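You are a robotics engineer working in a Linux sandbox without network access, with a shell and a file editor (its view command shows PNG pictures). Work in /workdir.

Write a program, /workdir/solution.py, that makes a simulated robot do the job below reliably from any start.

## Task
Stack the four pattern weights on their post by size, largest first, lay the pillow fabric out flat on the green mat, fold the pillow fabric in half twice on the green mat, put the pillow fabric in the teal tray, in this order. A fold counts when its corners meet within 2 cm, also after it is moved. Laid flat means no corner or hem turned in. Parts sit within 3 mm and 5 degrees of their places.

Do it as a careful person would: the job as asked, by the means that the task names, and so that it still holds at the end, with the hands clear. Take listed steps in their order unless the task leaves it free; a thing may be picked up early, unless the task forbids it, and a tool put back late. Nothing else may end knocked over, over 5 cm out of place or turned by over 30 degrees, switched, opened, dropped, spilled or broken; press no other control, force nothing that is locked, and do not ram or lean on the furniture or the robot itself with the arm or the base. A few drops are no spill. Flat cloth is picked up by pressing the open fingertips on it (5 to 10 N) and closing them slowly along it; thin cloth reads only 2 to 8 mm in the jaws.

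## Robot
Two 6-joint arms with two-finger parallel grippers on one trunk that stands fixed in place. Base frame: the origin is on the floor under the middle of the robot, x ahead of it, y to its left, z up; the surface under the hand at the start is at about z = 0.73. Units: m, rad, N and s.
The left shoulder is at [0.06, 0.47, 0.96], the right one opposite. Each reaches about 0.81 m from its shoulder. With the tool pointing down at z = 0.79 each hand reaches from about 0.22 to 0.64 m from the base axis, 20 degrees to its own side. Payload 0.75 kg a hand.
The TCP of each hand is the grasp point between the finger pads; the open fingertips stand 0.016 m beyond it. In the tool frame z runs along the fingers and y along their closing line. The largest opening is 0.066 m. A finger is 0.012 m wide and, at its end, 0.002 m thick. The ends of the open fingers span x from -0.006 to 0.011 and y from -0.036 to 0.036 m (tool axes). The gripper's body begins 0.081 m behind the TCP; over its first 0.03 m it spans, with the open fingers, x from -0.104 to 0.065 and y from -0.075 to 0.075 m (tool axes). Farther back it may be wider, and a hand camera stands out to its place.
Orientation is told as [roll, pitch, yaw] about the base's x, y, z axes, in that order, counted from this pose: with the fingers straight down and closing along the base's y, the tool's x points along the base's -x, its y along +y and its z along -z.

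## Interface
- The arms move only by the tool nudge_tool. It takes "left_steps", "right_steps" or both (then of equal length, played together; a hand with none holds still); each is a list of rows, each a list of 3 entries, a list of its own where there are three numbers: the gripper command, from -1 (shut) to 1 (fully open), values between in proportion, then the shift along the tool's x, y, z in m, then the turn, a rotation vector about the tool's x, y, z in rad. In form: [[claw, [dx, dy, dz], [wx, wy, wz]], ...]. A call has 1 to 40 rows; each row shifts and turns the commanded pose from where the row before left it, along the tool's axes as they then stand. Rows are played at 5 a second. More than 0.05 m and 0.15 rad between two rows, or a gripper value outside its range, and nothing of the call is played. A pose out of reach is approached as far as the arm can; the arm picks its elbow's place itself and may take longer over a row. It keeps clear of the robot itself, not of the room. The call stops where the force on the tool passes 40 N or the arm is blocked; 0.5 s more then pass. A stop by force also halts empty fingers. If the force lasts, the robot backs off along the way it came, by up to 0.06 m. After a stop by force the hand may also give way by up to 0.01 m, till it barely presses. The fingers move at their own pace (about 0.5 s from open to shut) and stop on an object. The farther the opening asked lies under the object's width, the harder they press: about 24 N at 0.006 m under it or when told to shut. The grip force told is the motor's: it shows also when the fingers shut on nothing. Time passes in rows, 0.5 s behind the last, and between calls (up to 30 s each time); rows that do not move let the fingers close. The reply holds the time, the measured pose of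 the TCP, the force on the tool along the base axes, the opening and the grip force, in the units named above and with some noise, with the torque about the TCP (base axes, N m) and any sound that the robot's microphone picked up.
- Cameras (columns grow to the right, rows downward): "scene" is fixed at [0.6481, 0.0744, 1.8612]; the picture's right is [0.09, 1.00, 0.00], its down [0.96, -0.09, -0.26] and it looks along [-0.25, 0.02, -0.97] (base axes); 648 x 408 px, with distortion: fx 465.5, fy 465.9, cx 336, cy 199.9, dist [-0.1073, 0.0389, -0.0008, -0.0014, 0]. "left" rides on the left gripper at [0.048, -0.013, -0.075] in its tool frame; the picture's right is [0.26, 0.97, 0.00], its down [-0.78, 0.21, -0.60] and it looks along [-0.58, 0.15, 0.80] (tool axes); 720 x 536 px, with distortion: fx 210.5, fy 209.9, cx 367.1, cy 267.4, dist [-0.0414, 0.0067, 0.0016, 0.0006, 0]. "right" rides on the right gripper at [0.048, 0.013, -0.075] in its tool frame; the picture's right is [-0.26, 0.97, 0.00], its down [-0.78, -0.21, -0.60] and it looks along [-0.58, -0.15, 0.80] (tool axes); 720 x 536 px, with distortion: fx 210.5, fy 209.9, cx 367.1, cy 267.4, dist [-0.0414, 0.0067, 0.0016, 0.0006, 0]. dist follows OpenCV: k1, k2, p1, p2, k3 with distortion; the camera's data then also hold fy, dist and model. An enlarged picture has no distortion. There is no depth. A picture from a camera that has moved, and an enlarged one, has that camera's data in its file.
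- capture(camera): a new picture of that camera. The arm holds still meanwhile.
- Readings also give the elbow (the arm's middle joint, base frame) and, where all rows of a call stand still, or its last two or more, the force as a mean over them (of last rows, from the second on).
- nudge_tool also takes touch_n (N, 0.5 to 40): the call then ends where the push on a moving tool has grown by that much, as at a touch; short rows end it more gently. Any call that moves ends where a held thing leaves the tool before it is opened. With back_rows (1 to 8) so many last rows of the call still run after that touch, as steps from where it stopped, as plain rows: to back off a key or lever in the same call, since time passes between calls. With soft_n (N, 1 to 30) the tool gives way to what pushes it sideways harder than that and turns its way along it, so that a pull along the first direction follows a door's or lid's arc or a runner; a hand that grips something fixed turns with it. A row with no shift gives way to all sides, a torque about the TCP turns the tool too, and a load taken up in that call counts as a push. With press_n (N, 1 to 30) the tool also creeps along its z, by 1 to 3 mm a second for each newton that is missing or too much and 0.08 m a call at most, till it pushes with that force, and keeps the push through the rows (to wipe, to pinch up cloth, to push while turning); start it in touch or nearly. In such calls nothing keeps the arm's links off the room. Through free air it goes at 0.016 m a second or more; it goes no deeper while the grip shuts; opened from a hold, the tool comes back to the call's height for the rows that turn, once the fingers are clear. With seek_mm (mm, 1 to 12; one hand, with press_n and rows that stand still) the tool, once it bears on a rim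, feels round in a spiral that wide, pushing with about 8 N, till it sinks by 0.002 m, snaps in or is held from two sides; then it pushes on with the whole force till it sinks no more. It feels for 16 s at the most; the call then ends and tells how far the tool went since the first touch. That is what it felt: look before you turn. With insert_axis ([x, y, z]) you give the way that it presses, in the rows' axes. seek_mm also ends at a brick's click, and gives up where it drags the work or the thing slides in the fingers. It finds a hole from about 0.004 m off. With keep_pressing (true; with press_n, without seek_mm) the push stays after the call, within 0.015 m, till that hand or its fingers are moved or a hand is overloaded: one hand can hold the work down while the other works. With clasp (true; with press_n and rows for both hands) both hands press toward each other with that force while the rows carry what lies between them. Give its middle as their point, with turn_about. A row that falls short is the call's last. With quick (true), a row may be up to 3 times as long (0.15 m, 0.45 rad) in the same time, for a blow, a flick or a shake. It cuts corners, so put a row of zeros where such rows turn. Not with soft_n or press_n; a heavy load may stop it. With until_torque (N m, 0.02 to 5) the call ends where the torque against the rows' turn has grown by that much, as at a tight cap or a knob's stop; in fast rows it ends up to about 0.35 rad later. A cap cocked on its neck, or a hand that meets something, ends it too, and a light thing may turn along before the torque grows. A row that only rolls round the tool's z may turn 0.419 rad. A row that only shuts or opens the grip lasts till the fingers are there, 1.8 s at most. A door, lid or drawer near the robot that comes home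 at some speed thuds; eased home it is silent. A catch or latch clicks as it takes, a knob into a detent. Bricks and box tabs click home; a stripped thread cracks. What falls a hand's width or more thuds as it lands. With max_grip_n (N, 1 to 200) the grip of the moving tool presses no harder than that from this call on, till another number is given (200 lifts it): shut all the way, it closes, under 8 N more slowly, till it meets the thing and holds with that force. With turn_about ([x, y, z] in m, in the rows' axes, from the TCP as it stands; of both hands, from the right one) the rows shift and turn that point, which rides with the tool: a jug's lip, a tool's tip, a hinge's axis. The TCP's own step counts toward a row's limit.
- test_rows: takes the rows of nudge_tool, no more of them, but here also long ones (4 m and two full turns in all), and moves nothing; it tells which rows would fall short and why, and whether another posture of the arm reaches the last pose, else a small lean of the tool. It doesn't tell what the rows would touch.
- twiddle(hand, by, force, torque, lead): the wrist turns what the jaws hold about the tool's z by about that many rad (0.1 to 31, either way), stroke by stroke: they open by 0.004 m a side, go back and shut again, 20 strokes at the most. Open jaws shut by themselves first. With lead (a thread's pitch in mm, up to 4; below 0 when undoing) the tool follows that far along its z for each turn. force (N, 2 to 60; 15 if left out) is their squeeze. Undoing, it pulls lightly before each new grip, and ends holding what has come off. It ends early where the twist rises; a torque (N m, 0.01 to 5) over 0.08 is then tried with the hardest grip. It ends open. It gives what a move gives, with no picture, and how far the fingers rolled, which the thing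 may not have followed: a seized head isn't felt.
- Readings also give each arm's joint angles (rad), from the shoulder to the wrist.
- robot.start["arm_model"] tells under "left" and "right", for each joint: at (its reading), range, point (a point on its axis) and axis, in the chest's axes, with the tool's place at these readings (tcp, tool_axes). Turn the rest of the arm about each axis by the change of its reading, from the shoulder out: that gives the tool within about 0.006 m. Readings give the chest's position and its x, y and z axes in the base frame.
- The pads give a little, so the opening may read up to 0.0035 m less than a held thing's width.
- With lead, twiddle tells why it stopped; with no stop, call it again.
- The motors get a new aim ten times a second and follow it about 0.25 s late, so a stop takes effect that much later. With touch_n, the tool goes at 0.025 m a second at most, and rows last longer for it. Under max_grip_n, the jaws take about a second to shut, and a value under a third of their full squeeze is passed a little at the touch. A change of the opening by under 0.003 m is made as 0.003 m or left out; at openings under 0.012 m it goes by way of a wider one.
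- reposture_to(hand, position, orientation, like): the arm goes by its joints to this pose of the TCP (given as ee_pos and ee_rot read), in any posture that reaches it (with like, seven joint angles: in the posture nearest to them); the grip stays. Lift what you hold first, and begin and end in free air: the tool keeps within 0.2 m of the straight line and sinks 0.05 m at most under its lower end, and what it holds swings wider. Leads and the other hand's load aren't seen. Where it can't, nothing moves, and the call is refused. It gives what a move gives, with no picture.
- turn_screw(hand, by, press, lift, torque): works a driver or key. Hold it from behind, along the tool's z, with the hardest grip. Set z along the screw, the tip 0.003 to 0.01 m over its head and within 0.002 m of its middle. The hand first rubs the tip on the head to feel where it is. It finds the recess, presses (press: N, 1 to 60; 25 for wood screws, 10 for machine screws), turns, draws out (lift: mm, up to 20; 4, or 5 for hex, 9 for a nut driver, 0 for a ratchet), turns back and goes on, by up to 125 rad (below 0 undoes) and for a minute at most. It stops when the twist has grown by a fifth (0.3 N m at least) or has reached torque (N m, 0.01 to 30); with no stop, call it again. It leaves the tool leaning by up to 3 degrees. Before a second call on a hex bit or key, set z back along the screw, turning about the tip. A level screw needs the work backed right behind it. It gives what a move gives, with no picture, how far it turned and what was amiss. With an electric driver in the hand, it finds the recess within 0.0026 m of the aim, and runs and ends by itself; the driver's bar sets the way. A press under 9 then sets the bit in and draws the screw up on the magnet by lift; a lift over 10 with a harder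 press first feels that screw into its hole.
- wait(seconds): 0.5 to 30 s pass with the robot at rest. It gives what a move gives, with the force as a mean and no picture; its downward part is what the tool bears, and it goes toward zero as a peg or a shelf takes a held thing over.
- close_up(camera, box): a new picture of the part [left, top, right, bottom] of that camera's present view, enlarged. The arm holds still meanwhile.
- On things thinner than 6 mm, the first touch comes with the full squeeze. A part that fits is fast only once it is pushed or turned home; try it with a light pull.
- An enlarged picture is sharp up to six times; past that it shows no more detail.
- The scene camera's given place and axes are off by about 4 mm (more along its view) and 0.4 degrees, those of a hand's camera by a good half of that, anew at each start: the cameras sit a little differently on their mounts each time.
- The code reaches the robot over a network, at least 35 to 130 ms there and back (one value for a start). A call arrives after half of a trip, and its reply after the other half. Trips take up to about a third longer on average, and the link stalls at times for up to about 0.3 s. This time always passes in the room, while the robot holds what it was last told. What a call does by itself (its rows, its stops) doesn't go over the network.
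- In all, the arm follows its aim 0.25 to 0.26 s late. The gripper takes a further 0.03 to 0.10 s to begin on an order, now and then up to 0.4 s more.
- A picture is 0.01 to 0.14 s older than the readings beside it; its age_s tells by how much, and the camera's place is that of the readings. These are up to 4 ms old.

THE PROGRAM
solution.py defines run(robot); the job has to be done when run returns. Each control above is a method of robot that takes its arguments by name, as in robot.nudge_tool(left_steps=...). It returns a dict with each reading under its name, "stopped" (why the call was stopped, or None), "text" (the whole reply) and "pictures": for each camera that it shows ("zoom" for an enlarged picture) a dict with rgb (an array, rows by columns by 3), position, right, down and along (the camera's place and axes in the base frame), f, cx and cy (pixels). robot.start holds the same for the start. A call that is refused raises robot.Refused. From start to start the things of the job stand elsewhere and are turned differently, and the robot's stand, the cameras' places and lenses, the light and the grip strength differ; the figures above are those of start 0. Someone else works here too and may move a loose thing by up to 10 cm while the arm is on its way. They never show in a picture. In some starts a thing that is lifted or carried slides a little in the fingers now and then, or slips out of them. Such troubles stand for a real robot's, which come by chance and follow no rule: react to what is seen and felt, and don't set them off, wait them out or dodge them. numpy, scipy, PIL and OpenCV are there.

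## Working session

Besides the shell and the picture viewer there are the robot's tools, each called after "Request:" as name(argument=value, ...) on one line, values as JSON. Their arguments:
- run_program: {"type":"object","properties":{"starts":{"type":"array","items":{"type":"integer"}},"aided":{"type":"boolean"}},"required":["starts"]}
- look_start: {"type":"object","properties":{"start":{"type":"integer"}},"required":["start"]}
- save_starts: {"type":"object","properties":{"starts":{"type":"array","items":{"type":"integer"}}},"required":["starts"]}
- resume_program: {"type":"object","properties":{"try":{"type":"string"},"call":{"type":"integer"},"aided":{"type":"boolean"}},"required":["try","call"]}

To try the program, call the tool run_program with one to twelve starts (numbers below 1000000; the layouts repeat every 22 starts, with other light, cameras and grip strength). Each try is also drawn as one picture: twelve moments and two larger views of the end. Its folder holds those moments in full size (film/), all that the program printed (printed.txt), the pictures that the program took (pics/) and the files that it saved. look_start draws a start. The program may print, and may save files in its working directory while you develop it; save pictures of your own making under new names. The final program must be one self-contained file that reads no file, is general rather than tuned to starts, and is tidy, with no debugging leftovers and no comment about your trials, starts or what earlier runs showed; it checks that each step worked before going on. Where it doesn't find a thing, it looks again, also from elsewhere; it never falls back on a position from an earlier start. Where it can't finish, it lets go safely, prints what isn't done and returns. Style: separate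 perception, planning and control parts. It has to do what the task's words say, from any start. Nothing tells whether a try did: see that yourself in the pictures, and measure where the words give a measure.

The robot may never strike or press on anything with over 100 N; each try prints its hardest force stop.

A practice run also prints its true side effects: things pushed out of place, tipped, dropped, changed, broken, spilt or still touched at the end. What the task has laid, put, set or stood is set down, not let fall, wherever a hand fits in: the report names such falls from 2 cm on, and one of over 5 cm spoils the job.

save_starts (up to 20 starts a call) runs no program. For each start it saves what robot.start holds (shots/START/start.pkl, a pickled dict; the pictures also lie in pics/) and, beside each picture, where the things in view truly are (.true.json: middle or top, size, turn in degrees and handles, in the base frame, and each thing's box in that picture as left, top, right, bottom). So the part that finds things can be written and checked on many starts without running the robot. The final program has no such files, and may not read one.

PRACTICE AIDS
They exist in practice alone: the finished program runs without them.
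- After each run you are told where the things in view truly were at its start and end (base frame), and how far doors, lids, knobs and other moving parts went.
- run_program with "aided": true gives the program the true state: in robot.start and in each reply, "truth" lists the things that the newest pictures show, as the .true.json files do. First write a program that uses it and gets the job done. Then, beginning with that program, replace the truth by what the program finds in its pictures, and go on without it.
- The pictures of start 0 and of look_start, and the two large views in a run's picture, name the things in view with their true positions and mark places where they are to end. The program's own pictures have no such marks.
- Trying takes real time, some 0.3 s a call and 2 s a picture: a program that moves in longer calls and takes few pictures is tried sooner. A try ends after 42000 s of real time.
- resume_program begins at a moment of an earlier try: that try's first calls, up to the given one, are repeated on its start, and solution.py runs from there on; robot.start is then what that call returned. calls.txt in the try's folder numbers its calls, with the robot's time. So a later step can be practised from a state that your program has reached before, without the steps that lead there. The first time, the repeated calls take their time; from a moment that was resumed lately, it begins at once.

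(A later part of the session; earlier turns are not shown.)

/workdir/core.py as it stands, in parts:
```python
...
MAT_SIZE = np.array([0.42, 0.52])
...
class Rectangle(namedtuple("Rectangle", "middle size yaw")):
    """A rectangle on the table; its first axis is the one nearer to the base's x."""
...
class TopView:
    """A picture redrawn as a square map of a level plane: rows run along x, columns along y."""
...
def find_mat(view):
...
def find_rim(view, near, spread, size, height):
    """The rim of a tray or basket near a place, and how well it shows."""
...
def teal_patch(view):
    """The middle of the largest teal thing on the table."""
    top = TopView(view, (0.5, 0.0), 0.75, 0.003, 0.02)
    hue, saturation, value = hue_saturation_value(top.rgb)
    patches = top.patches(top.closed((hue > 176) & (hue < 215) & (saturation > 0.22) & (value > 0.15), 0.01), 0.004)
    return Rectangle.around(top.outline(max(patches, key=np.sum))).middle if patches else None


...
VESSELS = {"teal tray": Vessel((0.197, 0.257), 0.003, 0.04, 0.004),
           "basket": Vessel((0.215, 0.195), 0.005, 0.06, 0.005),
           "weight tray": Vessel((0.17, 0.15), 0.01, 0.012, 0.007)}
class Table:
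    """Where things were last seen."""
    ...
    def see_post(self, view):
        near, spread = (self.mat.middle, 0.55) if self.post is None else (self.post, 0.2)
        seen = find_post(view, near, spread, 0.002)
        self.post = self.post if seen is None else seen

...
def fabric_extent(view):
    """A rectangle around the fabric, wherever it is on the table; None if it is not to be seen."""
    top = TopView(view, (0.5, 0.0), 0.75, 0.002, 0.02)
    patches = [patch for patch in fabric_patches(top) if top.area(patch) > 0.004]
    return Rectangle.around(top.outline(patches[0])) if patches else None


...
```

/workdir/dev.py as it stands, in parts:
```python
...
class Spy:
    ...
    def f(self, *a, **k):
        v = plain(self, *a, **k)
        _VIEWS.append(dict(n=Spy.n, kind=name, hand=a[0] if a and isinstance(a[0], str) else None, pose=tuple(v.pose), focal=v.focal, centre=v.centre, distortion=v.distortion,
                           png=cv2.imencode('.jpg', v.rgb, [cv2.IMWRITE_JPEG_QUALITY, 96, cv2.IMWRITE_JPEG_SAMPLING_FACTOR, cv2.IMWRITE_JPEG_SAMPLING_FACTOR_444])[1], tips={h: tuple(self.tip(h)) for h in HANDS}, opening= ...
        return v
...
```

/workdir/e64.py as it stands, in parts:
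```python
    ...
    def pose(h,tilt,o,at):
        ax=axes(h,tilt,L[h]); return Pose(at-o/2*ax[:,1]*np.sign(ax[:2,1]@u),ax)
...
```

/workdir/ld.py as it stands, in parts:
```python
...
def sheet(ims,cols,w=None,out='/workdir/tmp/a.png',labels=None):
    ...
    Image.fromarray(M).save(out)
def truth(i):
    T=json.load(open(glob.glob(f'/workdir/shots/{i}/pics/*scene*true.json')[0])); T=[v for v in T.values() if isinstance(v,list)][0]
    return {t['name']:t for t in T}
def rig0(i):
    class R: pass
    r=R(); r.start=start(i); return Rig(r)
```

```bash
cd /workdir && cat src/10_view.py src/35_reach.py; cat core.py
```

```text
# ====================================================================== perception

class View:
    """A picture with the pose and the lens of its camera."""

    def __init__(self, picture):
        self.rgb = np.ascontiguousarray(picture["rgb"], np.uint8)
        axes = np.array([picture["right"], picture["down"], picture["along"]]).T
        self.pose = Pose(np.array(picture["position"], float), turn(turn_vector(axes)))
        self.focal = np.array([picture["f"], picture.get("fy", picture["f"])], float)
        self.centre = np.array([picture["cx"], picture["cy"]], float)
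        self.distortion = np.array(picture.get("dist", np.zeros(5)), float)

    @property
    def size(self):
        return np.array(self.rgb.shape[1::-1])

    def pixels(self, points):
        """Where points show in the picture; far outside it for those out of view."""
        local = (np.asarray(points) - self.pose.point) @ self.pose.axes
        x, y = np.moveaxis(np.clip(local[..., :2] / np.maximum(local[..., 2:], 1e-4), -4, 4), -1, 0)
        k1, k2, p1, p2, k3 = self.distortion
        r = x * x + y * y
        gain = 1 + r * (k1 + r * (k2 + r * k3))
        bent = [x * gain + 2 * p1 * x * y + p2 * (r + 2 * x * x),
                y * gain + 2 * p2 * x * y + p1 * (r + 2 * y * y)]
        return self.centre + self.focal * np.stack(bent, -1)

    def rays(self, pixels):
        lens = np.array([[self.focal[0], 0, self.centre[0]], [0, self.focal[1], self.centre[1]], [0, 0, 1]])
        flat = cv2.undistortPointsIter(np.asarray(pixels, float).reshape(-1, 1, 2), lens, self.distortion,
                                       None, None, (cv2.TERM_CRITERIA_COUNT, 25, 0)).reshape(-1, 2)
        return unit(np.c_[flat, np.ones(len(flat))] @ self.pose.axes.T)

    def box_around(self, points):
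        """The part of the picture that holds these points: left, top, right, bottom."""
        pixels = self.pixels(points)
        low = np.clip(np.floor(pixels.min(0)), 0, self.size - 16)
        high = np.clip(np.ceil(pixels.max(0)), low + 16, self.size)
        return [int(value) for value in (*low, *high)]

    def sample(self, points, image=None):
        """Colours (or another image's values) at a two-way array of points; zero out of view."""
        pixels = np.float32(np.clip(self.pixels(points), -9, 9999))
        return cv2.remap(self.rgb if image is None else image, pixels[..., 0], pixels[..., 1], cv2.INTER_LINEAR)


def hit_level(origin, rays, height=0.0):
    """Where rays meet the level plane at a height over the table."""
    return origin[:2] + rays[:, :2] * ((TABLE_Z + height - origin[2]) / rays[:, 2:])


class TopView:
    """A picture redrawn as a square map of a level plane: rows run along x, columns along y."""

    def __init__(self, view, middle, reach, step, height=0.0):
        self.step = step
        self.origin = np.asarray(middle)[:2] - reach
        count = int(round(2 * reach / step)) + 1
        self.places = self.origin + step * np.moveaxis(np.mgrid[:count, :count], 0, -1)
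        self.rgb = view.sample(above(self.places, height))

    def sample(self, places, image=None):
        cells = np.float32((places - self.origin) / self.step)
        return cv2.remap(self.rgb if image is None else image, cells[..., 1], cells[..., 0], cv2.INTER_LINEAR)

    def disc(self, diameter):
        width = 2 * int(round(diameter / self.step / 2)) + 1
        return cv2.getStructuringElement(cv2.MORPH_ELLIPSE, (width, width))

    def opened(self, mask, diameter):
        return cv2.morphologyEx(np.uint8(mask), cv2.MORPH_OPEN, self.disc(diameter)) > 0

    def closed(self, mask, diameter):
        return cv2.morphologyEx(np.uint8(mask), cv2.MORPH_CLOSE, self.disc(diameter)) > 0

    def area(self, mask):
        return np.count_nonzero(mask) * self.step ** 2

    def patches(self, mask, least_area):
        """The mask's connected parts with their holes filled, largest first."""
        labels, _ = ndimage.label(mask)
        areas = np.bincount(labels.ravel())[1:] * self.step ** 2
        return [ndimage.binary_fill_holes(labels == k + 1) for k in np.argsort(-areas) if areas[k] >= least_area]

    def outline(self, mask):
        """Places along the rim of a patch, anticlockwise."""
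        rims, _ = cv2.findContours(np.uint8(mask), cv2.RETR_EXTERNAL, cv2.CHAIN_APPROX_NONE)
        return self.origin + self.step * max(rims, key=len)[:, 0, ::-1]


def hue_saturation_value(rgb):
    """Hue in degrees; saturation and value from 0 to 1."""
    return cv2.split(cv2.cvtColor(cv2.GaussianBlur(np.float32(rgb) / 255, (0, 0), 1.0), cv2.COLOR_RGB2HSV))


def mat_coloured(rgb):
    hue, saturation, value = hue_saturation_value(rgb)
    return (hue > 100) & (hue < 172) & (saturation > 0.1) & (value > 0.14)


def wood_coloured(rgb):
    hue, saturation, value = hue_saturation_value(rgb)
    return (hue > 24) & (hue < 65) & (saturation > 0.08) & (value > 0.45)


def find_mat(view):
    top = TopView(view, (0.5, 0.0), 0.6, 0.002)
    for patch in top.patches(top.opened(top.closed(mat_coloured(top.rgb), 0.006), 0.02), 0.1):
        seen = Rectangle.around(top.outline(patch))
        if np.abs(seen.size - MAT_SIZE).max() < 0.03:
            return seen._replace(size=MAT_SIZE)
    return None


def grid_line_pixels(rgb):
    """Pixels on the middles of the mat's pale lines, and the lines' directions there."""
    on_mat = cv2.morphologyEx(np.uint8(mat_coloured(rgb)), cv2.MORPH_CLOSE, np.ones((3, 3)))
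    on_mat = cv2.erode(on_mat, np.ones((9, 9))) > 0
    light = cv2.GaussianBlur(np.log(np.float32(rgb).mean(2) + 10), (0, 0), 1.3)
    dy, dx = np.gradient(light)
    (dxy, dxx), dyy = np.gradient(dx), np.gradient(dy, axis=0)
    crest = np.maximum(np.hypot((dxx - dyy) / 2, dxy) - (dxx + dyy) / 2, 1e-9) * on_mat + 1e-9
    if on_mat.sum() < 2000:
        return np.zeros((0, 2)), np.zeros((0, 2))
    at = np.nonzero(crest > min(0.008, np.percentile(crest[on_mat], 85)))
    sine, cosine = (cv2.GaussianBlur(part * crest ** 2, (0, 0), 2)[at] for part in (-2 * dxy, dyy - dxx))
    across = heading(np.arctan2(sine, cosine) / 2)
    offset = (dx[at] * across[:, 0] + dy[at] * across[:, 1]) / crest[at]
    keep = np.nonzero(np.abs(offset) < 0.6)[0]
    keep = keep[::len(keep) // 2500 + 1]
    return (np.c_[at[1], at[0]] + across * offset[:, None])[keep], across[keep, ::-1] * [1, -1]


def camera_pose_on_mat(view, mat, far_off=False):
    """The camera's true pose, from the grid in its picture and its rough pose; None if unclear.

    far_off: the rough pose may be wrong by several degrees and by whole cells."""
    pixels, along = grid_line_pixels(view.rgb)
    if len(pixels) < 400:
        return None
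    mat_axes = turn(mat.yaw * UP)
    rays = view.rays(pixels) @ mat_axes
    normals = unit(np.cross(rays, view.rays(pixels + along) @ mat_axes))
    swing = np.zeros(3)
    for scale in (0.08, 0.03) if far_off else ():
        swing = least_squares(lambda w: np.abs(normals @ turn(w).T)[:, :2].min(1), swing,
                              loss="arctan", f_scale=scale).x
    slant = np.abs(normals @ turn(swing).T)[:, :2]
    keep = (slant.min(1) < 0.1) & (rays[:, 2] < -0.45)
    rays, axis = rays[keep], slant[keep].argmax(1)
    if np.bincount(axis, minlength=2).min() < 100:
        return None

    def in_cells(guess):
        places = hit_level(guess[3:], rays @ turn(guess[:3]).T)
        return places[np.arange(len(axis)), axis] / GRID_PITCH - 0.5

    def miss(guess):
        off_line = (in_cells(guess) + 0.5) % 1 - 0.5
        return off_line * GRID_PITCH * rays[:, 2] ** 2 * view.focal[0] / (guess[5] - TABLE_Z)

    def phases(guess):
        waves = np.exp(2j * np.pi * in_cells(guess))
        return np.array([waves[axis == k].mean() for k in (0, 1)])

    rough = mat.local(view.pose.point)
    guess = max((np.r_[swing, rough, view.pose.point[2] + rise] for rise in np.arange(-0.02, 0.02, 0.001)),
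                key=lambda option: np.abs(phases(option)).sum())
    guess[3:5] -= np.angle(phases(guess)) / (2 * np.pi) * GRID_PITCH
    for scale in (2.0, 0.7):
        guess = least_squares(miss, guess, loss="arctan", f_scale=scale, x_scale="jac", max_nfev=60).x
    if np.mean(np.abs(miss(guess)) < 0.7) < 0.75 or length(guess[:3]) > 0.25:
        return None
    axes = mat_axes @ turn(guess[:3]) @ mat_axes.T @ view.pose.axes
    guess[3:5] -= np.round((guess[3:5] - rough) / GRID_PITCH) * GRID_PITCH
    pose = Pose(np.r_[mat.place(guess[3:5]), guess[5]], axes)
    return match_mat_outline(view, mat, pose) if far_off else pose


def match_mat_outline(view, mat, pose):
    """Shift a camera pose by the whole grid cells that make the mat's outline fit its picture."""
    rows, columns = np.mgrid[2:view.size[1]:5, 2:view.size[0]:5].reshape(2, -1)
    rays = view.rays(np.c_[columns, rows]) @ view.pose.axes @ pose.axes.T
    green, wood = (hit_level(pose.point, rays[test(view.rgb)[rows, columns] & (rays[:, 2] < -0.3)])
                   for test in (mat_coloured, wood_coloured))

    def misfit(shift):
        wrong = np.sum(mat.depth(green + shift) < -0.003) + np.sum(mat.depth(wood + shift) > 0.003)
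        return wrong + 10 * length(shift) / GRID_PITCH

    shift = min((mat.axes @ cells * GRID_PITCH for cells in product((-1, 0, 1), repeat=2)), key=misfit)
    return Pose(pose.point + np.r_[shift, 0], pose.axes)


def hand_shape(opening):
    """Points on the outside of a hand, from the point between its fingertips, in tool axes."""
    halves = [(0.005 + 0.38 * back, opening / 2 + 0.002 + 0.42 * back, back) for back in np.linspace(0, 0.063, 8)]
    halves += [(0.022, 0.076, 0.09), (0.022, 0.05, 0.09), (0.0, 0.076, 0.09), (0.035, 0.035, 0.19)]
    points = [(a * x, b * y, -back) for x, y, back in halves for a, b in product((-1, 1), repeat=2)]
    camera_and_mount = [(0.04, 0.089), (0.06, 0.089), (-0.075, 0.122), (-0.105, 0.11), (-0.118, 0.135)]
    return np.array(points + [(x, y, -back) for x, back in camera_and_mount for y in (-0.024, 0, 0.024)])


def clearance(obstacles, points, inside=None):
    """How far points lie from the nearest obstacle; the one given as `inside` is hollow."""
    least = np.full(points.shape[:-1], 1.0)
    for obstacle in obstacles:
        aside = obstacle.outline.depth(points) * (1 if obstacle is inside else -1)
        least = np.minimum(least, np.maximum(aside, points[..., 2] - TABLE_Z - obstacle.height))
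    return least


def hand_pose(arm, point, facing=None, obstacles=(), opening=0.0, twist=0.0, level=False, inside=None, lean=(0, 0)):
    """The pose that gets the fingertips to a point clear of obstacles, as upright and as nearly
    facing a given way as can be; also what that costs, which is over 10 if it cannot be done.

    twist: how far the hand may be turned from that way.  level: both fingertips at one height.
    lean: the way that the fingers had best point, as long as their angle from upright."""
    outward = arm.outward(point)
    wanted = bearing(outward if facing is None else facing)
    leans = np.arange(-0.6, 1.5, 0.06)
    turns, ahead, aside = (part.ravel() for part in np.meshgrid(
        np.linspace(-twist, twist, 1 + 2 * int(twist / 0.1)), leans, [0.0] if level else np.linspace(-0.48, 0.48, 9)))
    toward = heading(wanted + turns) if level else outward[None]
    toward = toward * np.where(toward @ outward < 0, -1, 1)[:, None]
    tilts = ahead[:, None] * toward[:, ::-1] * [1, -1] + aside[:, None] * toward
    axes = (Rotation.from_rotvec(np.c_[tilts, np.zeros(len(tilts))])
            * Rotation.from_rotvec((wanted + turns)[:, None] * UP)).as_matrix() @ TOOL_DOWN
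    shape = hand_shape(opening)
    body = point + shape @ axes.transpose(0, 2, 1)
    over_table = (body[..., 2] - TABLE_Z)[:, shape[:, 2] < -0.05].min(1)
    gap = np.minimum(clearance(obstacles, body, inside).min(1), over_table)
    short = arm.overreach(point, axes)
    cost = (turns ** 2 + length(tilts + leftward(lean)) ** 2 + 6000 * np.maximum(0.018 - gap, 0) ** 2
            + 10 * (gap < 0) + (short > 0) * (20 + 1000 * short))
    best = np.argmin(cost)
    return Pose(np.asarray(point, float), axes[best]), cost[best]


def reaching(arm, point, facing=None):
    """An easy pose in free air."""
    return hand_pose(arm, point, facing)[0]


def side_pose(arm, point, back=0.0, aside=0.0, lean=1.4):
    """A nearly level hand in line with its arm, some way back from a point and swung aside about the shoulder."""
    outward = heading(bearing(arm.outward(point)) + aside)
    place = arm.shoulder[:2] + (length(point[:2] - arm.shoulder[:2]) - back) * outward
    return Pose(np.r_[place, point[2]], hand_axes(outward, lean))


def facing_of(pose):
    """The way that a hand would face if it were stood upright."""
    return unit(leftward(-pose.axes[:2, 1]) - pose.axes[:2, 0])


def shifted(pose, shift):
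    return Pose(pose.point + np.r_[shift, 0], pose.axes)


def raised(pose, height):
    return Pose(pose.point + height * UP, pose.axes)


"""Stack the pattern weights on their post, then spread, fold and put away the pillow fabric.

Parts, in order: geometry, perception (pictures to places), planning (places to
hand poses), control (hand poses to robot calls) and the job that ties them up.

All places are told in the base frame as pinned to the cutting mat: its inch grid
is the target against which the scene camera and both arms are calibrated.
"""
import re
from collections import namedtuple
from itertools import product

import cv2
import numpy as np
from scipy import ndimage
from scipy.interpolate import interp1d
from scipy.optimize import least_squares
from scipy.spatial.transform import Rotation

STEPS = ("stack the weights on their post", "lay the fabric out flat", "fold it in half twice", "put it in the teal tray")
FABRIC_ROUNDS = 8
HANDS = ("left", "right")
OTHER = {"left": "right", "right": "left"}
SIDE = {"left": 1.0, "right": -1.0}
TABLE_Z = 0.73
GRID_PITCH = 0.0254
MAT_SIZE = np.array([0.42, 0.52])
FULL_OPENING = 0.066
FINGERTIP = np.array([0.003, 0.0, 0.0155])  # from the TCP, in tool axes
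FABRIC_SIZE = np.array([0.31, 0.435])
STRIP_SIZE = FABRIC_SIZE * [0.5, 1]  # folded once
PACKET_SIZE = FABRIC_SIZE / 2  # folded twice
WEIGHT_DIAMETERS = (0.058, 0.050, 0.042, 0.034)
WEIGHT_THICKNESS = 0.014
WEIGHT_HOLE = 0.011
WEIGHT_UNDER_TIPS = 0.0025  # how far a held weight stands out below the fingertips
POST_BASE_DIAMETER = 0.09
POST_BASE_HEIGHT = 0.012
POST_HEIGHT = 0.084
TRAVEL_HEIGHT = 0.125
PINCH_PUSH = 4.5
FABRIC_GRIP = 0.002  # the opening that holds the fabric without creasing it for good
AIR_GRIP = 0.0008  # the opening that holds a single corner
STROKING_JAWS = 0.006
PLEAT_WIDTH = 0.048  # how much of a hem a pinch gathers
HEM_SPAN = 0.35  # between two hands that hold a long hem taut by its gathered ends
TOOL_DOWN = np.diag([-1.0, 1.0, -1.0])
UP = np.array([0.0, 0.0, 1.0])


class StepFailed(Exception):
    """A step of the job cannot be completed."""


class Mishap(Exception):
    """The fabric has not gone as meant, and has to be taken up afresh."""
< truncated lines 322-2078 >
...the jaws. Tells the way from grip to grip."""
    arm, holder, twist = rig.arms[hand], OTHER[hand], 0.0
    clear = side_pose(arm, above(rig.goal(holder).point, 0.28), 0.2)
    rig.swing(hand, clear)
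    for tolerance in (0.55, 0.55, 0.7, 0.9, 1.6, 1.6):
        tip = sight_hanging_tip(rig, hand, twist)
        log('NOTE tip', tip_error(rig, hand, tip and tip.point))  #dev
        if tip is None:
            break
        askew = wrapped(2 * (tip.plane - bearing(arm.outward(tip.point)))) / 2
        log('NOTE', round(np.degrees(askew)))  #dev
        twist = wrapped(2 * (twist - askew)) / 2 if abs(twist - askew) > 2.2 else twist - askew
        if abs(askew) > tolerance:
            continue
        grip = tip.point + HANGING_GRIP.offset[0] * UP
        rig.move({hand: [side_pose(arm, grip, back) for back in (0.09, 0.03)]})
        rig.hand_view(hand)  #dev
        rig.steer(hand, side_pose(arm, grip, -0.016))
        rig.set_jaws({hand: AIR_GRIP}, rows=3)
        log('PINCHED', hand, rig.opening(hand))  #dev
        if rig.opening(hand) > AIR_GRIP + 0.0003:
            chord, grip = span_of(rig), grip + 0.05 * UP
            aslant = grip + (chord - 0.04) * unit([0, SIDE[holder], 1])
            rig.move({hand: side_pose(arm, grip), holder: reaching(rig.arms[holder], aslant, facing_of(rig.goal(holder)))})
            rig.swing(hand, side_pose(arm, grip + 0.02 * UP, lean=0.4))
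            return chord
        rig.set_jaws({hand: FULL_OPENING})
        rig.move({hand: side_pose(arm, grip, 0.12)})
    rig.swing(hand, side_pose(arm, clear.point, lean=0.3))
    raise Mishap("no corner of the fabric hangs free")


def trail_next_corner(rig, table, spot, hand, chord):
    """Trail the fabric away from the robot, and let go with the hand that has no corner.

    Tells the corner for that hand to take, or None."""
    keeper, span = OTHER[hand], np.clip(chord - 0.012, 0.24, 0.44)
    grips = {keeper: HANGING_GRIP, hand: Grip(None, bearing(facing_of(rig.goal(hand))) + SIDE[hand] * np.pi / 2)}
    lane = Rectangle(np.array([0.3, spot.middle[1] / 2]), None, 0.0)
    hold_out(rig, table, lane, grips, 0, [(0.12, span - 0.01, 0.4), (0.0, span, 0.4)])
    hold_out(rig, table, lane, grips, 0, [(0.0, span, 0.37), (0.31, span, 0.09)])
    loosed = above(rig.goal(hand).point, 0.04)
    carry(rig, table, {hand: facing_of(rig.goal(hand))}, [{hand: loosed}])
    let_go(rig, [hand], 0.04)
    park(rig, [hand])
    return next_corner(rig.arms[hand], table, look_at_fabric(rig, table), hem_bite(hand, -1), rig.goal(keeper).point, loosed)


def unfurl(rig, table, spot, hand):
    """Open out the fabric that a hand holds by any point. The other hand takes the corner that hangs lowest,
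    and the first one then takes the next corner. Till that gives them a long hem, they go on by turns."""
    for _ in range(4):
        if Spy.t > KEEP.get('limit', 1e9): raise StepFailed('time')  #dev
        hang_from(rig, hand, np.array([0.44, 0.03 * SIDE[hand]]))
        corner = trail_next_corner(rig, table, spot, hand, take_hanging_corner(rig, OTHER[hand]))
        if corner is None:
            log('NOTE no corner', held_corners(rig))  #dev
            hand = OTHER[hand]
            continue
        log('NOTE', held_corners(rig), which_corner(corner))  #dev
        grip = take_tip(rig, table, hand, corner, hem_bite(hand, -1), np.array([1.0, -SIDE[hand]]))
        seen = lay_out(rig, table, spot, {hand: grip, OTHER[hand]: HANGING_GRIP}, -1, HEM_SPAN + 0.015)
        if seen.is_spread():
            return
        if seen.depth(rig.goal(hand).point) < -0.09:
            hand = OTHER[hand]
        let_go(rig, [OTHER[hand]], 0.04)
        park(rig, [OTHER[hand]])
    raise Mishap("the fabric shows no long hem")


def trail_out(rig, table, spot, grips, way, stations):
    """Hang the fabric up by the long hem in the hands and lower it through stations."""
    carry(rig, table, {hand: facing_of(rig.goal(hand)) for hand in HANDS},
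          [{hand: above(rig.goal(hand).point, 0.14) for hand in HANDS}])
    hold_out(rig, table, spot, grips, way, [(0.0, stations[0][1] - 0.005, 0.38), stations[0]])
    hold_out(rig, table, spot, grips, way, stations[1:])


def lay_out(rig, table, spot, grips, way, span=HEM_SPAN):
    """Lay the fabric on its spot by the long hem in the hands, going ahead (1) or back (-1), and let go
    if it has spread. Tells its silhouette before that."""
    trail_out(rig, table, spot, grips, way, [(way * (0.14 - short), span, height) for short, height in landing(0.3, 0.024)])
    seen = look_at_fabric(rig, table)
    log('NOTE dis', round(1000 * seen.disorder(-way)), *map(which_corner, seen.hem(-way).values()))  #dev
    if seen.is_spread():
        unpinch(rig, table, grips, hem_corners(*spot.corners[list(Silhouette.HEMS[way])], way))
    return seen


def take_hem(rig, table, spot, seen, way):
    """Take the far (1) or the near (-1) hem by both its ends; tells the grips."""
    ahead, across = spot.axes.T
    grips = {}
    for hand, corner in seen.hem(way).items():
        grips[hand] = take_tip(rig, table, hand, corner, hem_bite(hand, way), -way * ahead - SIDE[hand] * across)
        if len(grips) == 1:
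            rig.move({hand: shifted(rig.goal(hand), -0.03 * SIDE[hand] * across)})
    log('grips', grips)  #dev
    return grips


def smooth(rig, table, seen):
    """Stretch slack lines and rub turned-in corners open, each once at most; tells the fabric's silhouette."""
    done = []
    while seen.is_spread():
        gaps(); log('NOTE', ''.join('xo'[int(o)] for o in seen.open_corners()), round(1000 * seen.deepest_dent()), round(1000 * table.mat.depth(seen.rim).min()))  #dev
        opened = seen.open_corners()
        slack = [line for line in (*seen.HEMS.values(), *seen.DIAGONALS)
                 if line not in done and seen.shortfall(line) > 0.012 and opened[list(line)].all()]
        tucked = [index for index in range(4) if index not in done and not opened[index]]
        if seen.worst_shortfall() > 0.04 or opened.sum() < 2:
            break
        if tucked:
            done.append(tucked[0])
            plan = plan_rub(rig.arms, table, seen, tucked[0])
            log('NOTE rub', tucked[0], plan is not None)  #dev
            if plan:
                rub(rig, *plan)
        elif slack and opened.all():
            done.append(max(slack, key=seen.shortfall))
            log('NOTE stretch', *done[-1])  #dev
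            stroke(rig, table, plan_stretch(seen, done[-1]))
        else:
            break
        seen = look_afresh(rig, table)
    return seen


def spread_out(rig, table, tried):
    """Get the fabric to lie flat on the mat, from whatever state it is in; tells its silhouette."""
    way = 1
    for _ in range(8):
        seen, spot = smooth(rig, table, look_afresh(rig, table)), plan_spot(table)
        if table.mat.depth(seen.rim).min() > -0.003 and seen.is_flat():
            return seen
        if Spy.t > KEEP.get('limit', 1e9): raise StepFailed('time')  #dev
        if seen.is_spread():
            way = min((-1, 1), key=lambda option: seen.disorder(option) + 0.005 * (option == way))
            log('NOTE relay', way)  #dev
            if not lay_out(rig, table, spot, take_hem(rig, table, spot, seen, way), way).is_spread():
                raise Mishap("a corner has slipped out")
        else:
            hand, tip = plan_heap_grip(rig.arms, table, seen, tried)
            tried.append(tip.place)
            take_tip(rig, table, hand, tip, HEAP_BITE, tip.inward)
            unfurl(rig, table, spot, hand)
    raise Mishap("the fabric does not lie flat")


def centre_on_crease(rig, grips):
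    """Look from just above the grips, and tell them as shifted onto the fabric's middle line."""
    rig.move({hand: raised(grip, 0.02) for hand, grip in grips.items()}, rest=1)
    centred = {}
    for hand, grip in grips.items():
        across = unit(grip.axes[:2, 1])
        centred[hand] = shifted(grip, across * (mirror_line(rig.hand_view(hand), grip.point, across) or 0.0))
    return centred


def take_pleats(rig, grips, pleat, aside, follow=np.zeros(2)):
    """Gather all layers in clean pleats, while the hands follow the closing fingers by some shift; tells the grips.

    Jaws that have not got one let it out, and try a little aside."""
    held, trying = {}, grips
    for way in (1, -2, 1.5, -1, 0):
        if not press_down(rig, trying, pleat.push):
            raise Mishap("a hand was stopped on its way")
        close_along(rig, trying, follow, FABRIC_GRIP)
        held.update({hand: shifted(grip, follow) for hand, grip in trying.items()})
        rig.move({hand: raised(held[hand], 0.012) for hand in trying}, speed=0.05, rest=2)
        for h in trying: log('PINCHED', h, rig.opening(h)); rig.hand_view(h)  #dev
        trying = {hand: grip for hand, grip in trying.items() if not pleat.thickness[0] < rig.opening(hand) < pleat.thickness[1]}
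        if not trying:
            return held
        press_down(rig, {hand: held[hand] for hand in trying})
        close_along(rig, trying, -follow, pleat.width)
        rig.move({hand: raised(grip, 0.03) for hand, grip in trying.items()}, speed=0.1)
        trying = {hand: shifted(grip, way * aside) for hand, grip in trying.items()}
    raise Mishap("the jaws get no clean hold of all layers")


def check_fold(seen, size):
    cg('FOLD'); log('NOTE size', ss(1000 * (np.sort(seen.box.size) - size)), round(seen.area / size.prod(), 3))  #dev
    if np.abs(np.sort(seen.box.size) - size).max() > 0.04:
        raise Mishap("the fabric's corners do not meet")
    return seen


def fold_lengthwise(rig, table, seen):
    """Lift the flat fabric by its middle line, so that its halves hang together, and trail it down as a strip."""
    grips, ahead = plan_crease_grips(rig.arms, table, seen), seen.box.axes[:, 0]
    if not travel(rig, grips, CREASE_PLEAT.width):
        raise Mishap("a hand was stopped on its way")
    grips = take_pleats(rig, centre_on_crease(rig, grips), CREASE_PLEAT, 0.004 * leftward(ahead))
    for paths in plan_trail(grips, ahead):
        lead(rig, paths, speed=0.12, rest=2)
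    unscoop(rig, HANDS, -ahead, 0.03)
    return check_fold(look_afresh(rig, table), STRIP_SIZE)


def turn_strip(rig, table, seen):
    """Turn the strip so that the end at which its lower layer stands out is the near one: that layer
    will go round the outside of the next fold. Tells the silhouette, and on which side it then is open."""
    side = lower_layers_end(rig.scene_view(above(seen.box.grown(-0.03).corners)), seen)
    swivel(rig, plan_strip_turn(rig.arms, table, seen.box, side), STROKING_JAWS)
    two(side)  #dev
    return check_fold(look_afresh(rig, table), STRIP_SIZE), side


def fold_crosswise(rig, table, seen, side):
    """Take the strip's near end, draw the strip within reach by it, and lay it on the far end."""
    grips, ahead = plan_end_grips(seen, side)
    if not travel(rig, grips, END_PLEAT.width):
        raise Mishap("a hand was stopped on its way")
    relate()  #dev
    grips = take_pleats(rig, grips, END_PLEAT, -0.002 * ahead, END_PLEAT.width / 2 * ahead)
    middle = (grips["left"].point + grips["right"].point)[:2] / 2
    back = max(0.225, table.mat.corners[:, 0].min() - 0.075) - middle[0]
    lead(rig, plan_end_carry(rig.arms, table, grips, middle, ahead, [(0.0, 0.03, 0.3), (back, 0.19, 0.3)]), speed=0.1, rest=2)
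    middle, ahead = plan_end_place(look_at_fabric(rig, table), grips, side)

    def lay(stations, **options):
        lead(rig, plan_end_carry(rig.arms, table, grips, middle, ahead, stations), **options)
        shot(rig, side)  #dev

    log('NOTE end', ss(1000 * middle))  #dev
    lay([(-0.21, 0.17, 0.3), (-0.125, 0.14, 0.3), (-0.056, 0.06, 0.3), (-0.048, 0.024, 0.3)], speed=0.08, rest=1)
    # The rear fingers draw back to let the end spring open; it falls forward as the front ones leave.
    lay([(-0.071, 0.032, 0.3)], speed=0.014, jaws=dict.fromkeys(HANDS, 0.05), rest=1)
    lay([(-0.053, 0.04, 0.3), (-0.023, 0.08, 0.3)], speed=0.05)
    if P.get('nopress'): return check_fold(look_afresh(rig, table), PACKET_SIZE)  #dev
    return press_end(rig, table, check_fold(look_afresh(rig, table), PACKET_SIZE), side)


def press_end(rig, table, seen, hand):
    """Tip the packet's uppermost end forward and press it flat: the grip has left a kink in it."""
    strokes = plan_end_presses(seen, hand)
    travel(rig, {hand: strokes[0][0]}, STROKING_JAWS)
    for *approach, end in strokes:
        rig.move({hand: approach}, speed=0.08)
        press_down(rig, {hand: end}, 10.0)
        rig.move({hand: raised(end, 0.035)}, speed=0.1)
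    return check_fold(look_afresh(rig, table), PACKET_SIZE)


def turn_packet(rig, table, seen):
    swivel(rig, {"left": plan_packet_turn(rig.arms["left"], table, seen.box)}, FULL_OPENING)
    return check_fold(look_afresh(rig, table), PACKET_SIZE)


def put_in_tray(rig, table, seen):
    """Take the packet by its closed end and draw it over the tray's wall, so that its layers stay lying on each other."""
    grips = {"left": plan_scoop(rig.arms["left"], table, seen)}
    travel(rig, grips, PACKET_PLEAT.width)
    take_pleats(rig, grips, PACKET_PLEAT, -0.004 * seen.box.axes[:, 1], PACKET_PLEAT.width / 2 * seen.box.axes[:, 1])
    survey(rig, table)
    tray = table.vessels["teal tray"].outline
    lead(rig, {"left": plan_tray_entry(tray)}, speed=0.08, rest=1)
    unscoop(rig, ["left"], tray.axes[:, 1], 0.04)
    seen = check_fold(look_afresh(rig, table), PACKET_SIZE)
    log('NOTE in', round(1000 * table.vessels["teal tray"].outline.depth(seen.rim).min()))  #dev
    if table.vessels["teal tray"].outline.depth(seen.rim).min() < -0.01:
        raise Mishap("the packet hangs over the tray's wall")


def put_fabric_away(rig, table, to_do):
    """Spread the fabric, fold it and put it in the tray; after a mishap it is taken up afresh."""
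    tried = []
    for _ in range(FABRIC_ROUNDS):
        try:
            to_do[:] = STEPS[1:]
            seen = spread_out(rig, table, tried)
            log('NOTE FLAT', round(Spy.t), true_slant()); draw(rig)  #dev
            to_do.pop(0)
            seen = fold_crosswise(rig, table, *turn_strip(rig, table, fold_lengthwise(rig, table, seen)))
            to_do.pop(0)
            put_in_tray(rig, table, turn_packet(rig, table, seen))
            if Spy.t < KEEP.get('again', 0): continue  #dev
            return to_do.pop(0)
        except Mishap as mishap:
            log('NOTE MISHAP', mishap)  #dev
            trouble = str(mishap)
            set_down(rig, table)
    raise StepFailed(trouble)


def run(robot):
    rig, to_do = Rig(robot), list(STEPS)
    try:
        table = Table(calibrate(rig))
        park(rig)
        survey(rig, table)
        stack_weights(rig, table)
        put_fabric_away(rig, table, to_do)
    except StepFailed as trouble:
        print(f"Stopped, as {trouble}. Not done: {'; '.join(to_do)}.")

def log(*a): pass
def off_truth(*a): pass
def top_error(*a): pass
```

```bash
cd /workdir && cat > tmp/fs.py <<'E'
import sys; sys.path.insert(0,'/workdir')
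from ld import *
ims=[];lab=[]
for i in range(100,120):
    r=rig0(i); T=truth(i); v=r.scene
    mat=find_mat(v); t=Table(mat or Rectangle(np.array(T['green mat']['top'][:2]),MAT_SIZE,0.))
    t.see_post(v); f=fabric_extent(v); out=[]
    g={"teal tray": (teal_patch(v), 0.08), "basket": (f and f.middle, 0.08),"weight tray": (t.post, 0.35)}
    N={'teal tray':'teal tray','basket':'remnant basket','weight tray':'pattern weight tray'}
    for n,(near,sp) in g.items():
        if near is None: out.append(None); continue
        rim,sc=find_rim(v,near,sp,VESSELS[n].rim_size,VESSELS[n].height); q=T.get(N[n]); 
        out.append((round(sc,2),None if q is None else np.round(1000*(rim.middle-np.array(q.get('centre',q.get('top')))[:2])).astype(int).tolist()))
    b=T['remnant basket']
    print(i,i%22,v.pose.point.round(2),mat is not None,out,np.round(b.get('centre',b.get('top'))[:2],2), b.get('turn_deg',b.get('turn')))
    ims.append(TopView(v,(0.55,0),0.62,0.0032).rgb[70:-70]); lab.append(i)
sheet(ims,5,labels=lab)
E
python3 tmp/fs.py
```

```text
Traceback (most recent call last):
  File "/workdir/tmp/fs.py", line 14, in <module>
    b=T['remnant basket']
      ~^^^^^^^^^^^^^^^^^^
KeyError: 'remnant basket'
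```

View /workdir/tmp/a.png

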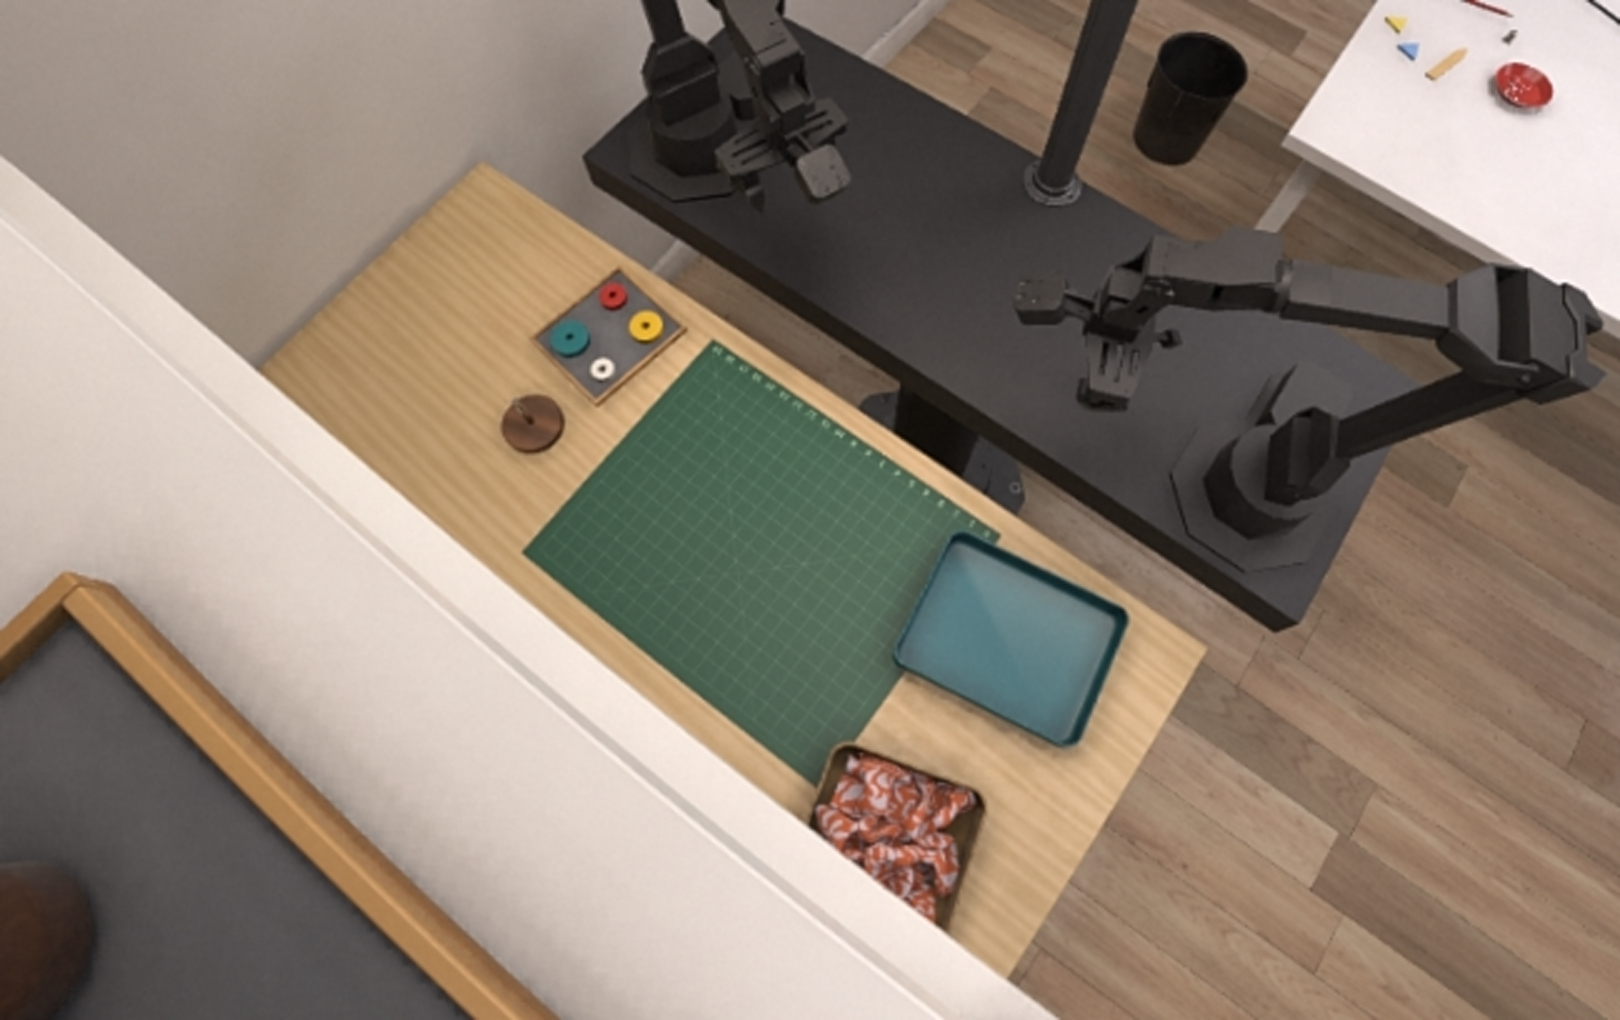

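```bash
cd /workdir && python3 - <<'E'
import re
s=open('ld.py').read()
s=s[:s.index('def truth(i)')]+'''def truth(i):
    out={}
    for p in glob.glob(f'/workdir/shots/{i}/pics/*true.json'):
        T=json.load(open(p)); T=[v for v in T.values() if isinstance(v,list)][0]; out.update({t['name']:t for t in T})
    return out
'''+s[s.index('def rig0'):]
open('ld.py','w').write(s)
s=open('tmp/fs.py').read().replace("b=T['remnant basket']","b=T.get('remnant basket',{'top':[0,0]})")
open('tmp/fs.py','w').write(s)
E
python3 tmp/fs.py
```

```text
100 12 [0.46 0.   1.91] True [(0.84, [-4, 6]), (0.64, None), (0.78, [-5, 5])] [0 0] None
101 13 [ 0.42 -0.2   1.89] True [(0.75, None), (0.64, None), (0.68, [4, 5])] [0 0] None
102 14 [ 0.65 -0.16  1.86] True [(0.84, [4, -4]), (0.77, None), (0.78, [2, 3])] [0 0] None
103 15 [ 0.34 -0.12  1.89] True [(0.85, None), (0.65, None), (0.67, [-3, -8])] [0 0] None
104 16 [ 0.65 -0.35  2.18] True [(0.84, [-4, -5]), (0.44, None), (0.79, [-6, 1])] [0 0] None
105 17 [ 0.54 -0.08  1.89] True [(0.82, [-1, -5]), (0.7, None), (0.61, [-6, -4])] [0 0] None
106 18 [ 0.4  -0.14  1.89] True [(0.86, None), (0.71, None), (0.72, [4, -4])] [0 0] None
107 19 [0.56 0.35 1.82] True [(0.79, [4, -14]), (0.69, None), (0.67, [4, -18])] [0 0] None
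108 20 [0.54 0.05 1.9 ] True [(0.84, [-3, -6]), (0.69, [-7, -8]), (0.78, [-5, -7])] [0.63 0.34] None
109 21 [ 0.54 -0.16  1.85] True [(0.62, [-1, 3]), (0.71, None), (0.78, [-3, 7])] [0 0] None
110 0 [0.66 0.04 1.86] True [(0.83, None), (0.46, None), (0.71, [-12, -3])] [0 0] None
111 1 [ 0.54 -0.07  1.87] True [(0.51, [9, 0]), (0.69, [0, -17]), (0.78, [6, 0])] [0.65 0.38] None
112 2 [ 0.49 -0.28  1.85] True [(0.75, [-8, 7]), (0.69, None), (0.81, [-16, 3])] [0 0] None
113 3 [ 0.38 -0.04  1.87] False [(0.44, [-3, -5]), (0.62, [-3, -7]), (0.7, [-5, -5])] [0.68 0.48] None
114 4 [ 0.44 -0.17  2.23] True [(0.7, [-5, 19]), (0.69, None), (0.8, [-9, 14])] [0 0] None
115 5 [ 0.48 -0.16  1.88] True [(0.82, None), (0.7, None), (0.73, [-7, 5])] [0 0] None
116 6 [ 0.39 -0.27  1.88] True [(0.52, [-12, 2]), (0.7, None), (0.82, [-5, 0])] [0 0] None
117 7 [0.42 0.37 1.84] True [(0.83, [4, 1]), (0.66, [3, 2]), (0.57, [18, -2])] [0.65 0.32] None
118 8 [ 0.64 -0.39  2.16] True [(0.77, [4, 2]), (0.58, None), (0.82, [-1, 1])] [0 0] None
119 9 [ 0.48 -0.13  1.91] True [(0.63, [-3, -1]), (0.67, None), (0.51, [-5, 7])] [0 0] None
```

View /workdir/tmp/a.png

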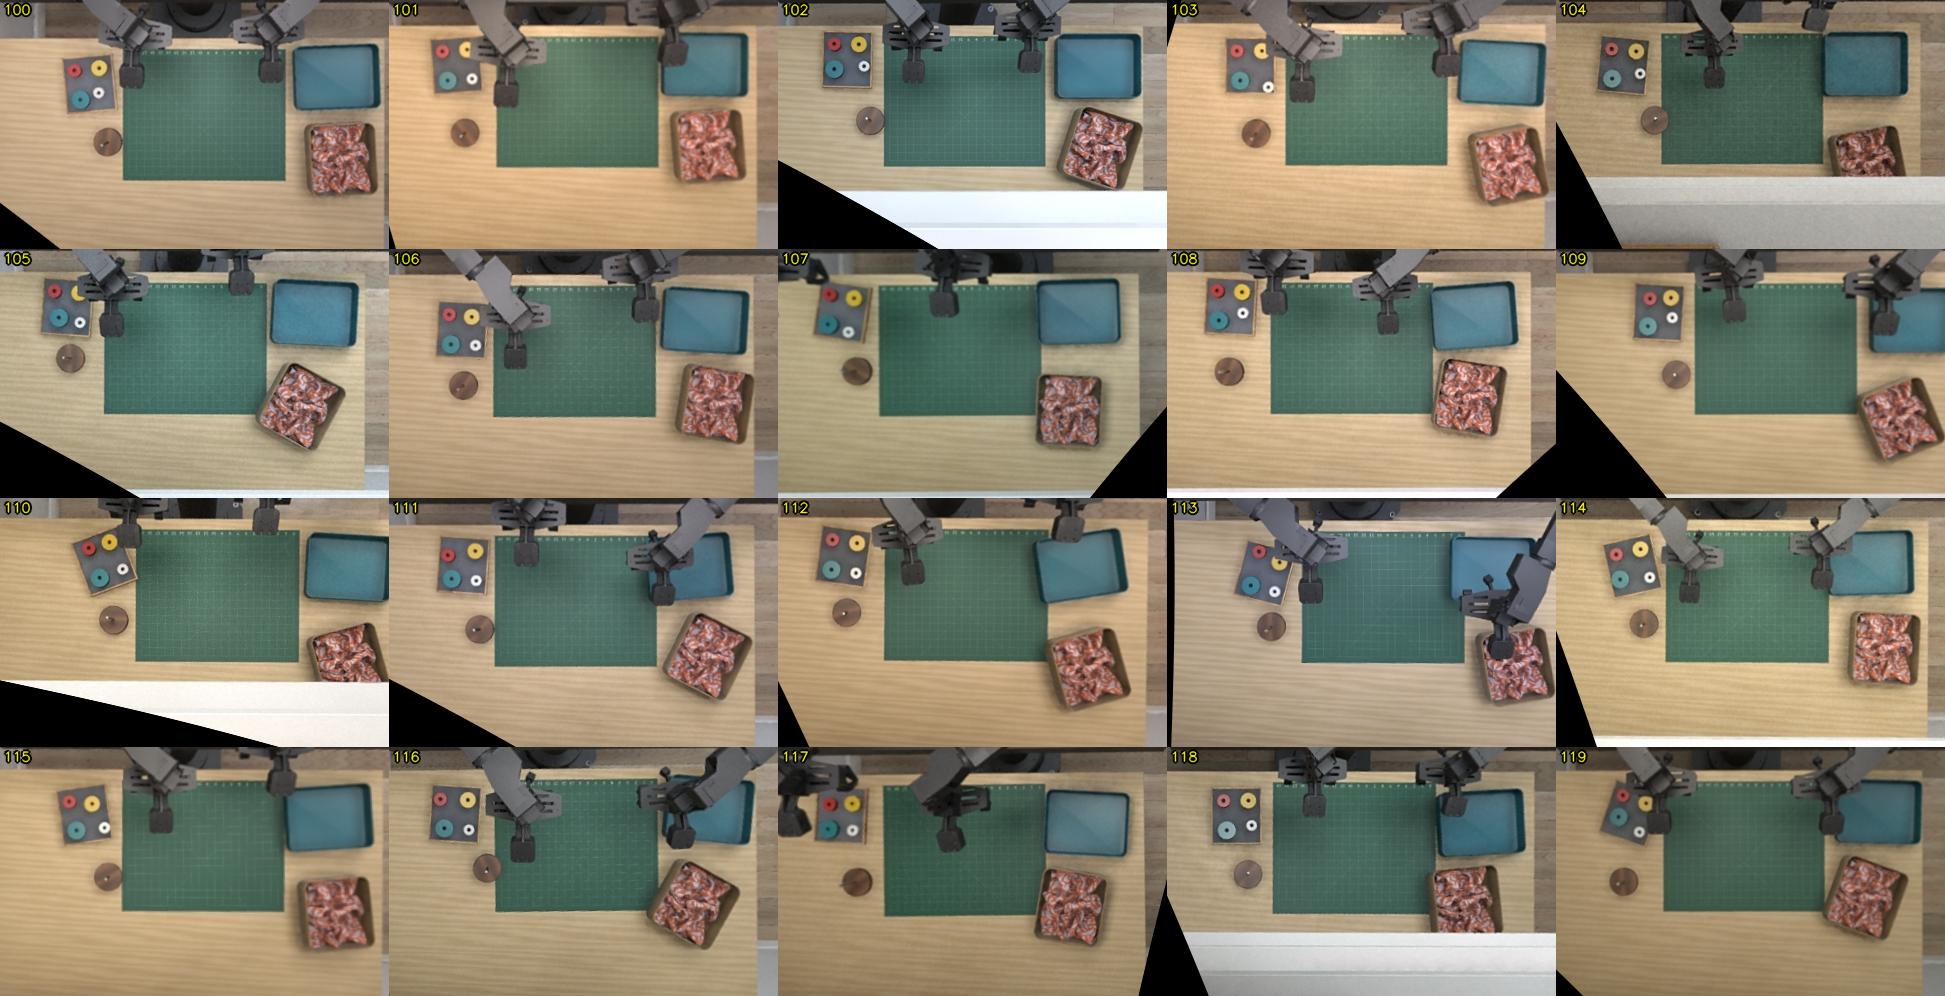

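Request:
save_starts(starts=[120,121,122,123,124,125,126,127,128,129,130,131,132,133,134,135,136,137,138,139])

```text
shots/120: start.pkl, pics/000_scene.true.json, pics/000_right.true.json, pics/000_left.true.json
shots/121: start.pkl, pics/000_scene.true.json, pics/000_right.true.json, pics/000_left.true.json
shots/122: start.pkl, pics/000_scene.true.json, pics/000_right.true.json, pics/000_left.true.json
shots/123: start.pkl, pics/000_scene.true.json, pics/000_right.true.json, pics/000_left.true.json
shots/124: start.pkl, pics/000_scene.true.json, pics/000_right.true.json, pics/000_left.true.json
shots/125: start.pkl, pics/000_scene.true.json, pics/000_right.true.json, pics/000_left.true.json
shots/126: start.pkl, pics/000_scene.true.json, pics/000_right.true.json, pics/000_left.true.json
shots/127: start.pkl, pics/000_scene.true.json, pics/000_right.true.json, pics/000_left.true.json
shots/128: start.pkl, pics/000_scene.true.json, pics/000_right.true.json, pics/000_left.true.json
shots/129: start.pkl, pics/000_scene.true.json, pics/000_right.true.json, pics/000_left.true.json
shots/130: start.pkl, pics/000_scene.true.json, pics/000_right.true.json, pics/000_left.true.json
shots/131: start.pkl, pics/000_scene.true.json, pics/000_right.true.json, pics/000_left.true.json
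shots/132: start.pkl, pics/000_scene.true.json, pics/000_right.true.json, pics/000_left.true.json
shots/133: start.pkl, pics/000_scene.true.json, pics/000_right.true.json, pics/000_left.true.json
shots/134: start.pkl, pics/000_scene.true.json, pics/000_right.true.json, pics/000_left.true.json
shots/135: start.pkl, pics/000_scene.true.json, pics/000_right.true.json, pics/000_left.true.json
shots/136: start.pkl, pics/000_scene.true.json, pics/000_right.true.json, pics/000_left.true.json
shots/137: start.pkl, pics/000_scene.true.json, pics/000_right.true.json, pics/000_left.true.json
shots/138: start.pkl, pics/000_scene.true.json, pics/000_right.true.json, pics/000_left.true.json
shots/139: start.pkl, pics/000_scene.true.json, pics/000_right.true.json, pics/000_left.true.json
```

Request:
save_starts(starts=[140,141,142,143,144,145,146,147,148,149,150,151,152,153,154,155,156,157,158,159])

```text
shots/140: start.pkl, pics/000_scene.true.json, pics/000_right.true.json, pics/000_left.true.json
shots/141: start.pkl, pics/000_scene.true.json, pics/000_right.true.json, pics/000_left.true.json
shots/142: start.pkl, pics/000_scene.true.json, pics/000_right.true.json, pics/000_left.true.json
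shots/143: start.pkl, pics/000_scene.true.json, pics/000_right.true.json, pics/000_left.true.json
shots/144: start.pkl, pics/000_scene.true.json, pics/000_right.true.json, pics/000_left.true.json
shots/145: start.pkl, pics/000_scene.true.json, pics/000_right.true.json, pics/000_left.true.json
shots/146: start.pkl, pics/000_scene.true.json, pics/000_right.true.json, pics/000_left.true.json
shots/147: start.pkl, pics/000_scene.true.json, pics/000_right.true.json, pics/000_left.true.json
shots/148: start.pkl, pics/000_scene.true.json, pics/000_right.true.json, pics/000_left.true.json
shots/149: start.pkl, pics/000_scene.true.json, pics/000_right.true.json, pics/000_left.true.json
shots/150: start.pkl, pics/000_scene.true.json, pics/000_right.true.json, pics/000_left.true.json
shots/151: start.pkl, pics/000_scene.true.json, pics/000_right.true.json, pics/000_left.true.json
shots/152: start.pkl, pics/000_scene.true.json, pics/000_right.true.json, pics/000_left.true.json
shots/153: start.pkl, pics/000_scene.true.json, pics/000_right.true.json, pics/000_left.true.json
shots/154: start.pkl, pics/000_scene.true.json, pics/000_right.true.json, pics/000_left.true.json
shots/155: start.pkl, pics/000_scene.true.json, pics/000_right.true.json, pics/000_left.true.json
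shots/156: start.pkl, pics/000_scene.true.json, pics/000_right.true.json, pics/000_left.true.json
shots/157: start.pkl, pics/000_scene.true.json, pics/000_right.true.json, pics/000_left.true.json
shots/158: start.pkl, pics/000_scene.true.json, pics/000_right.true.json, pics/000_left.true.json
shots/159: start.pkl, pics/000_scene.true.json, pics/000_right.true.json, pics/000_left.true.json
```

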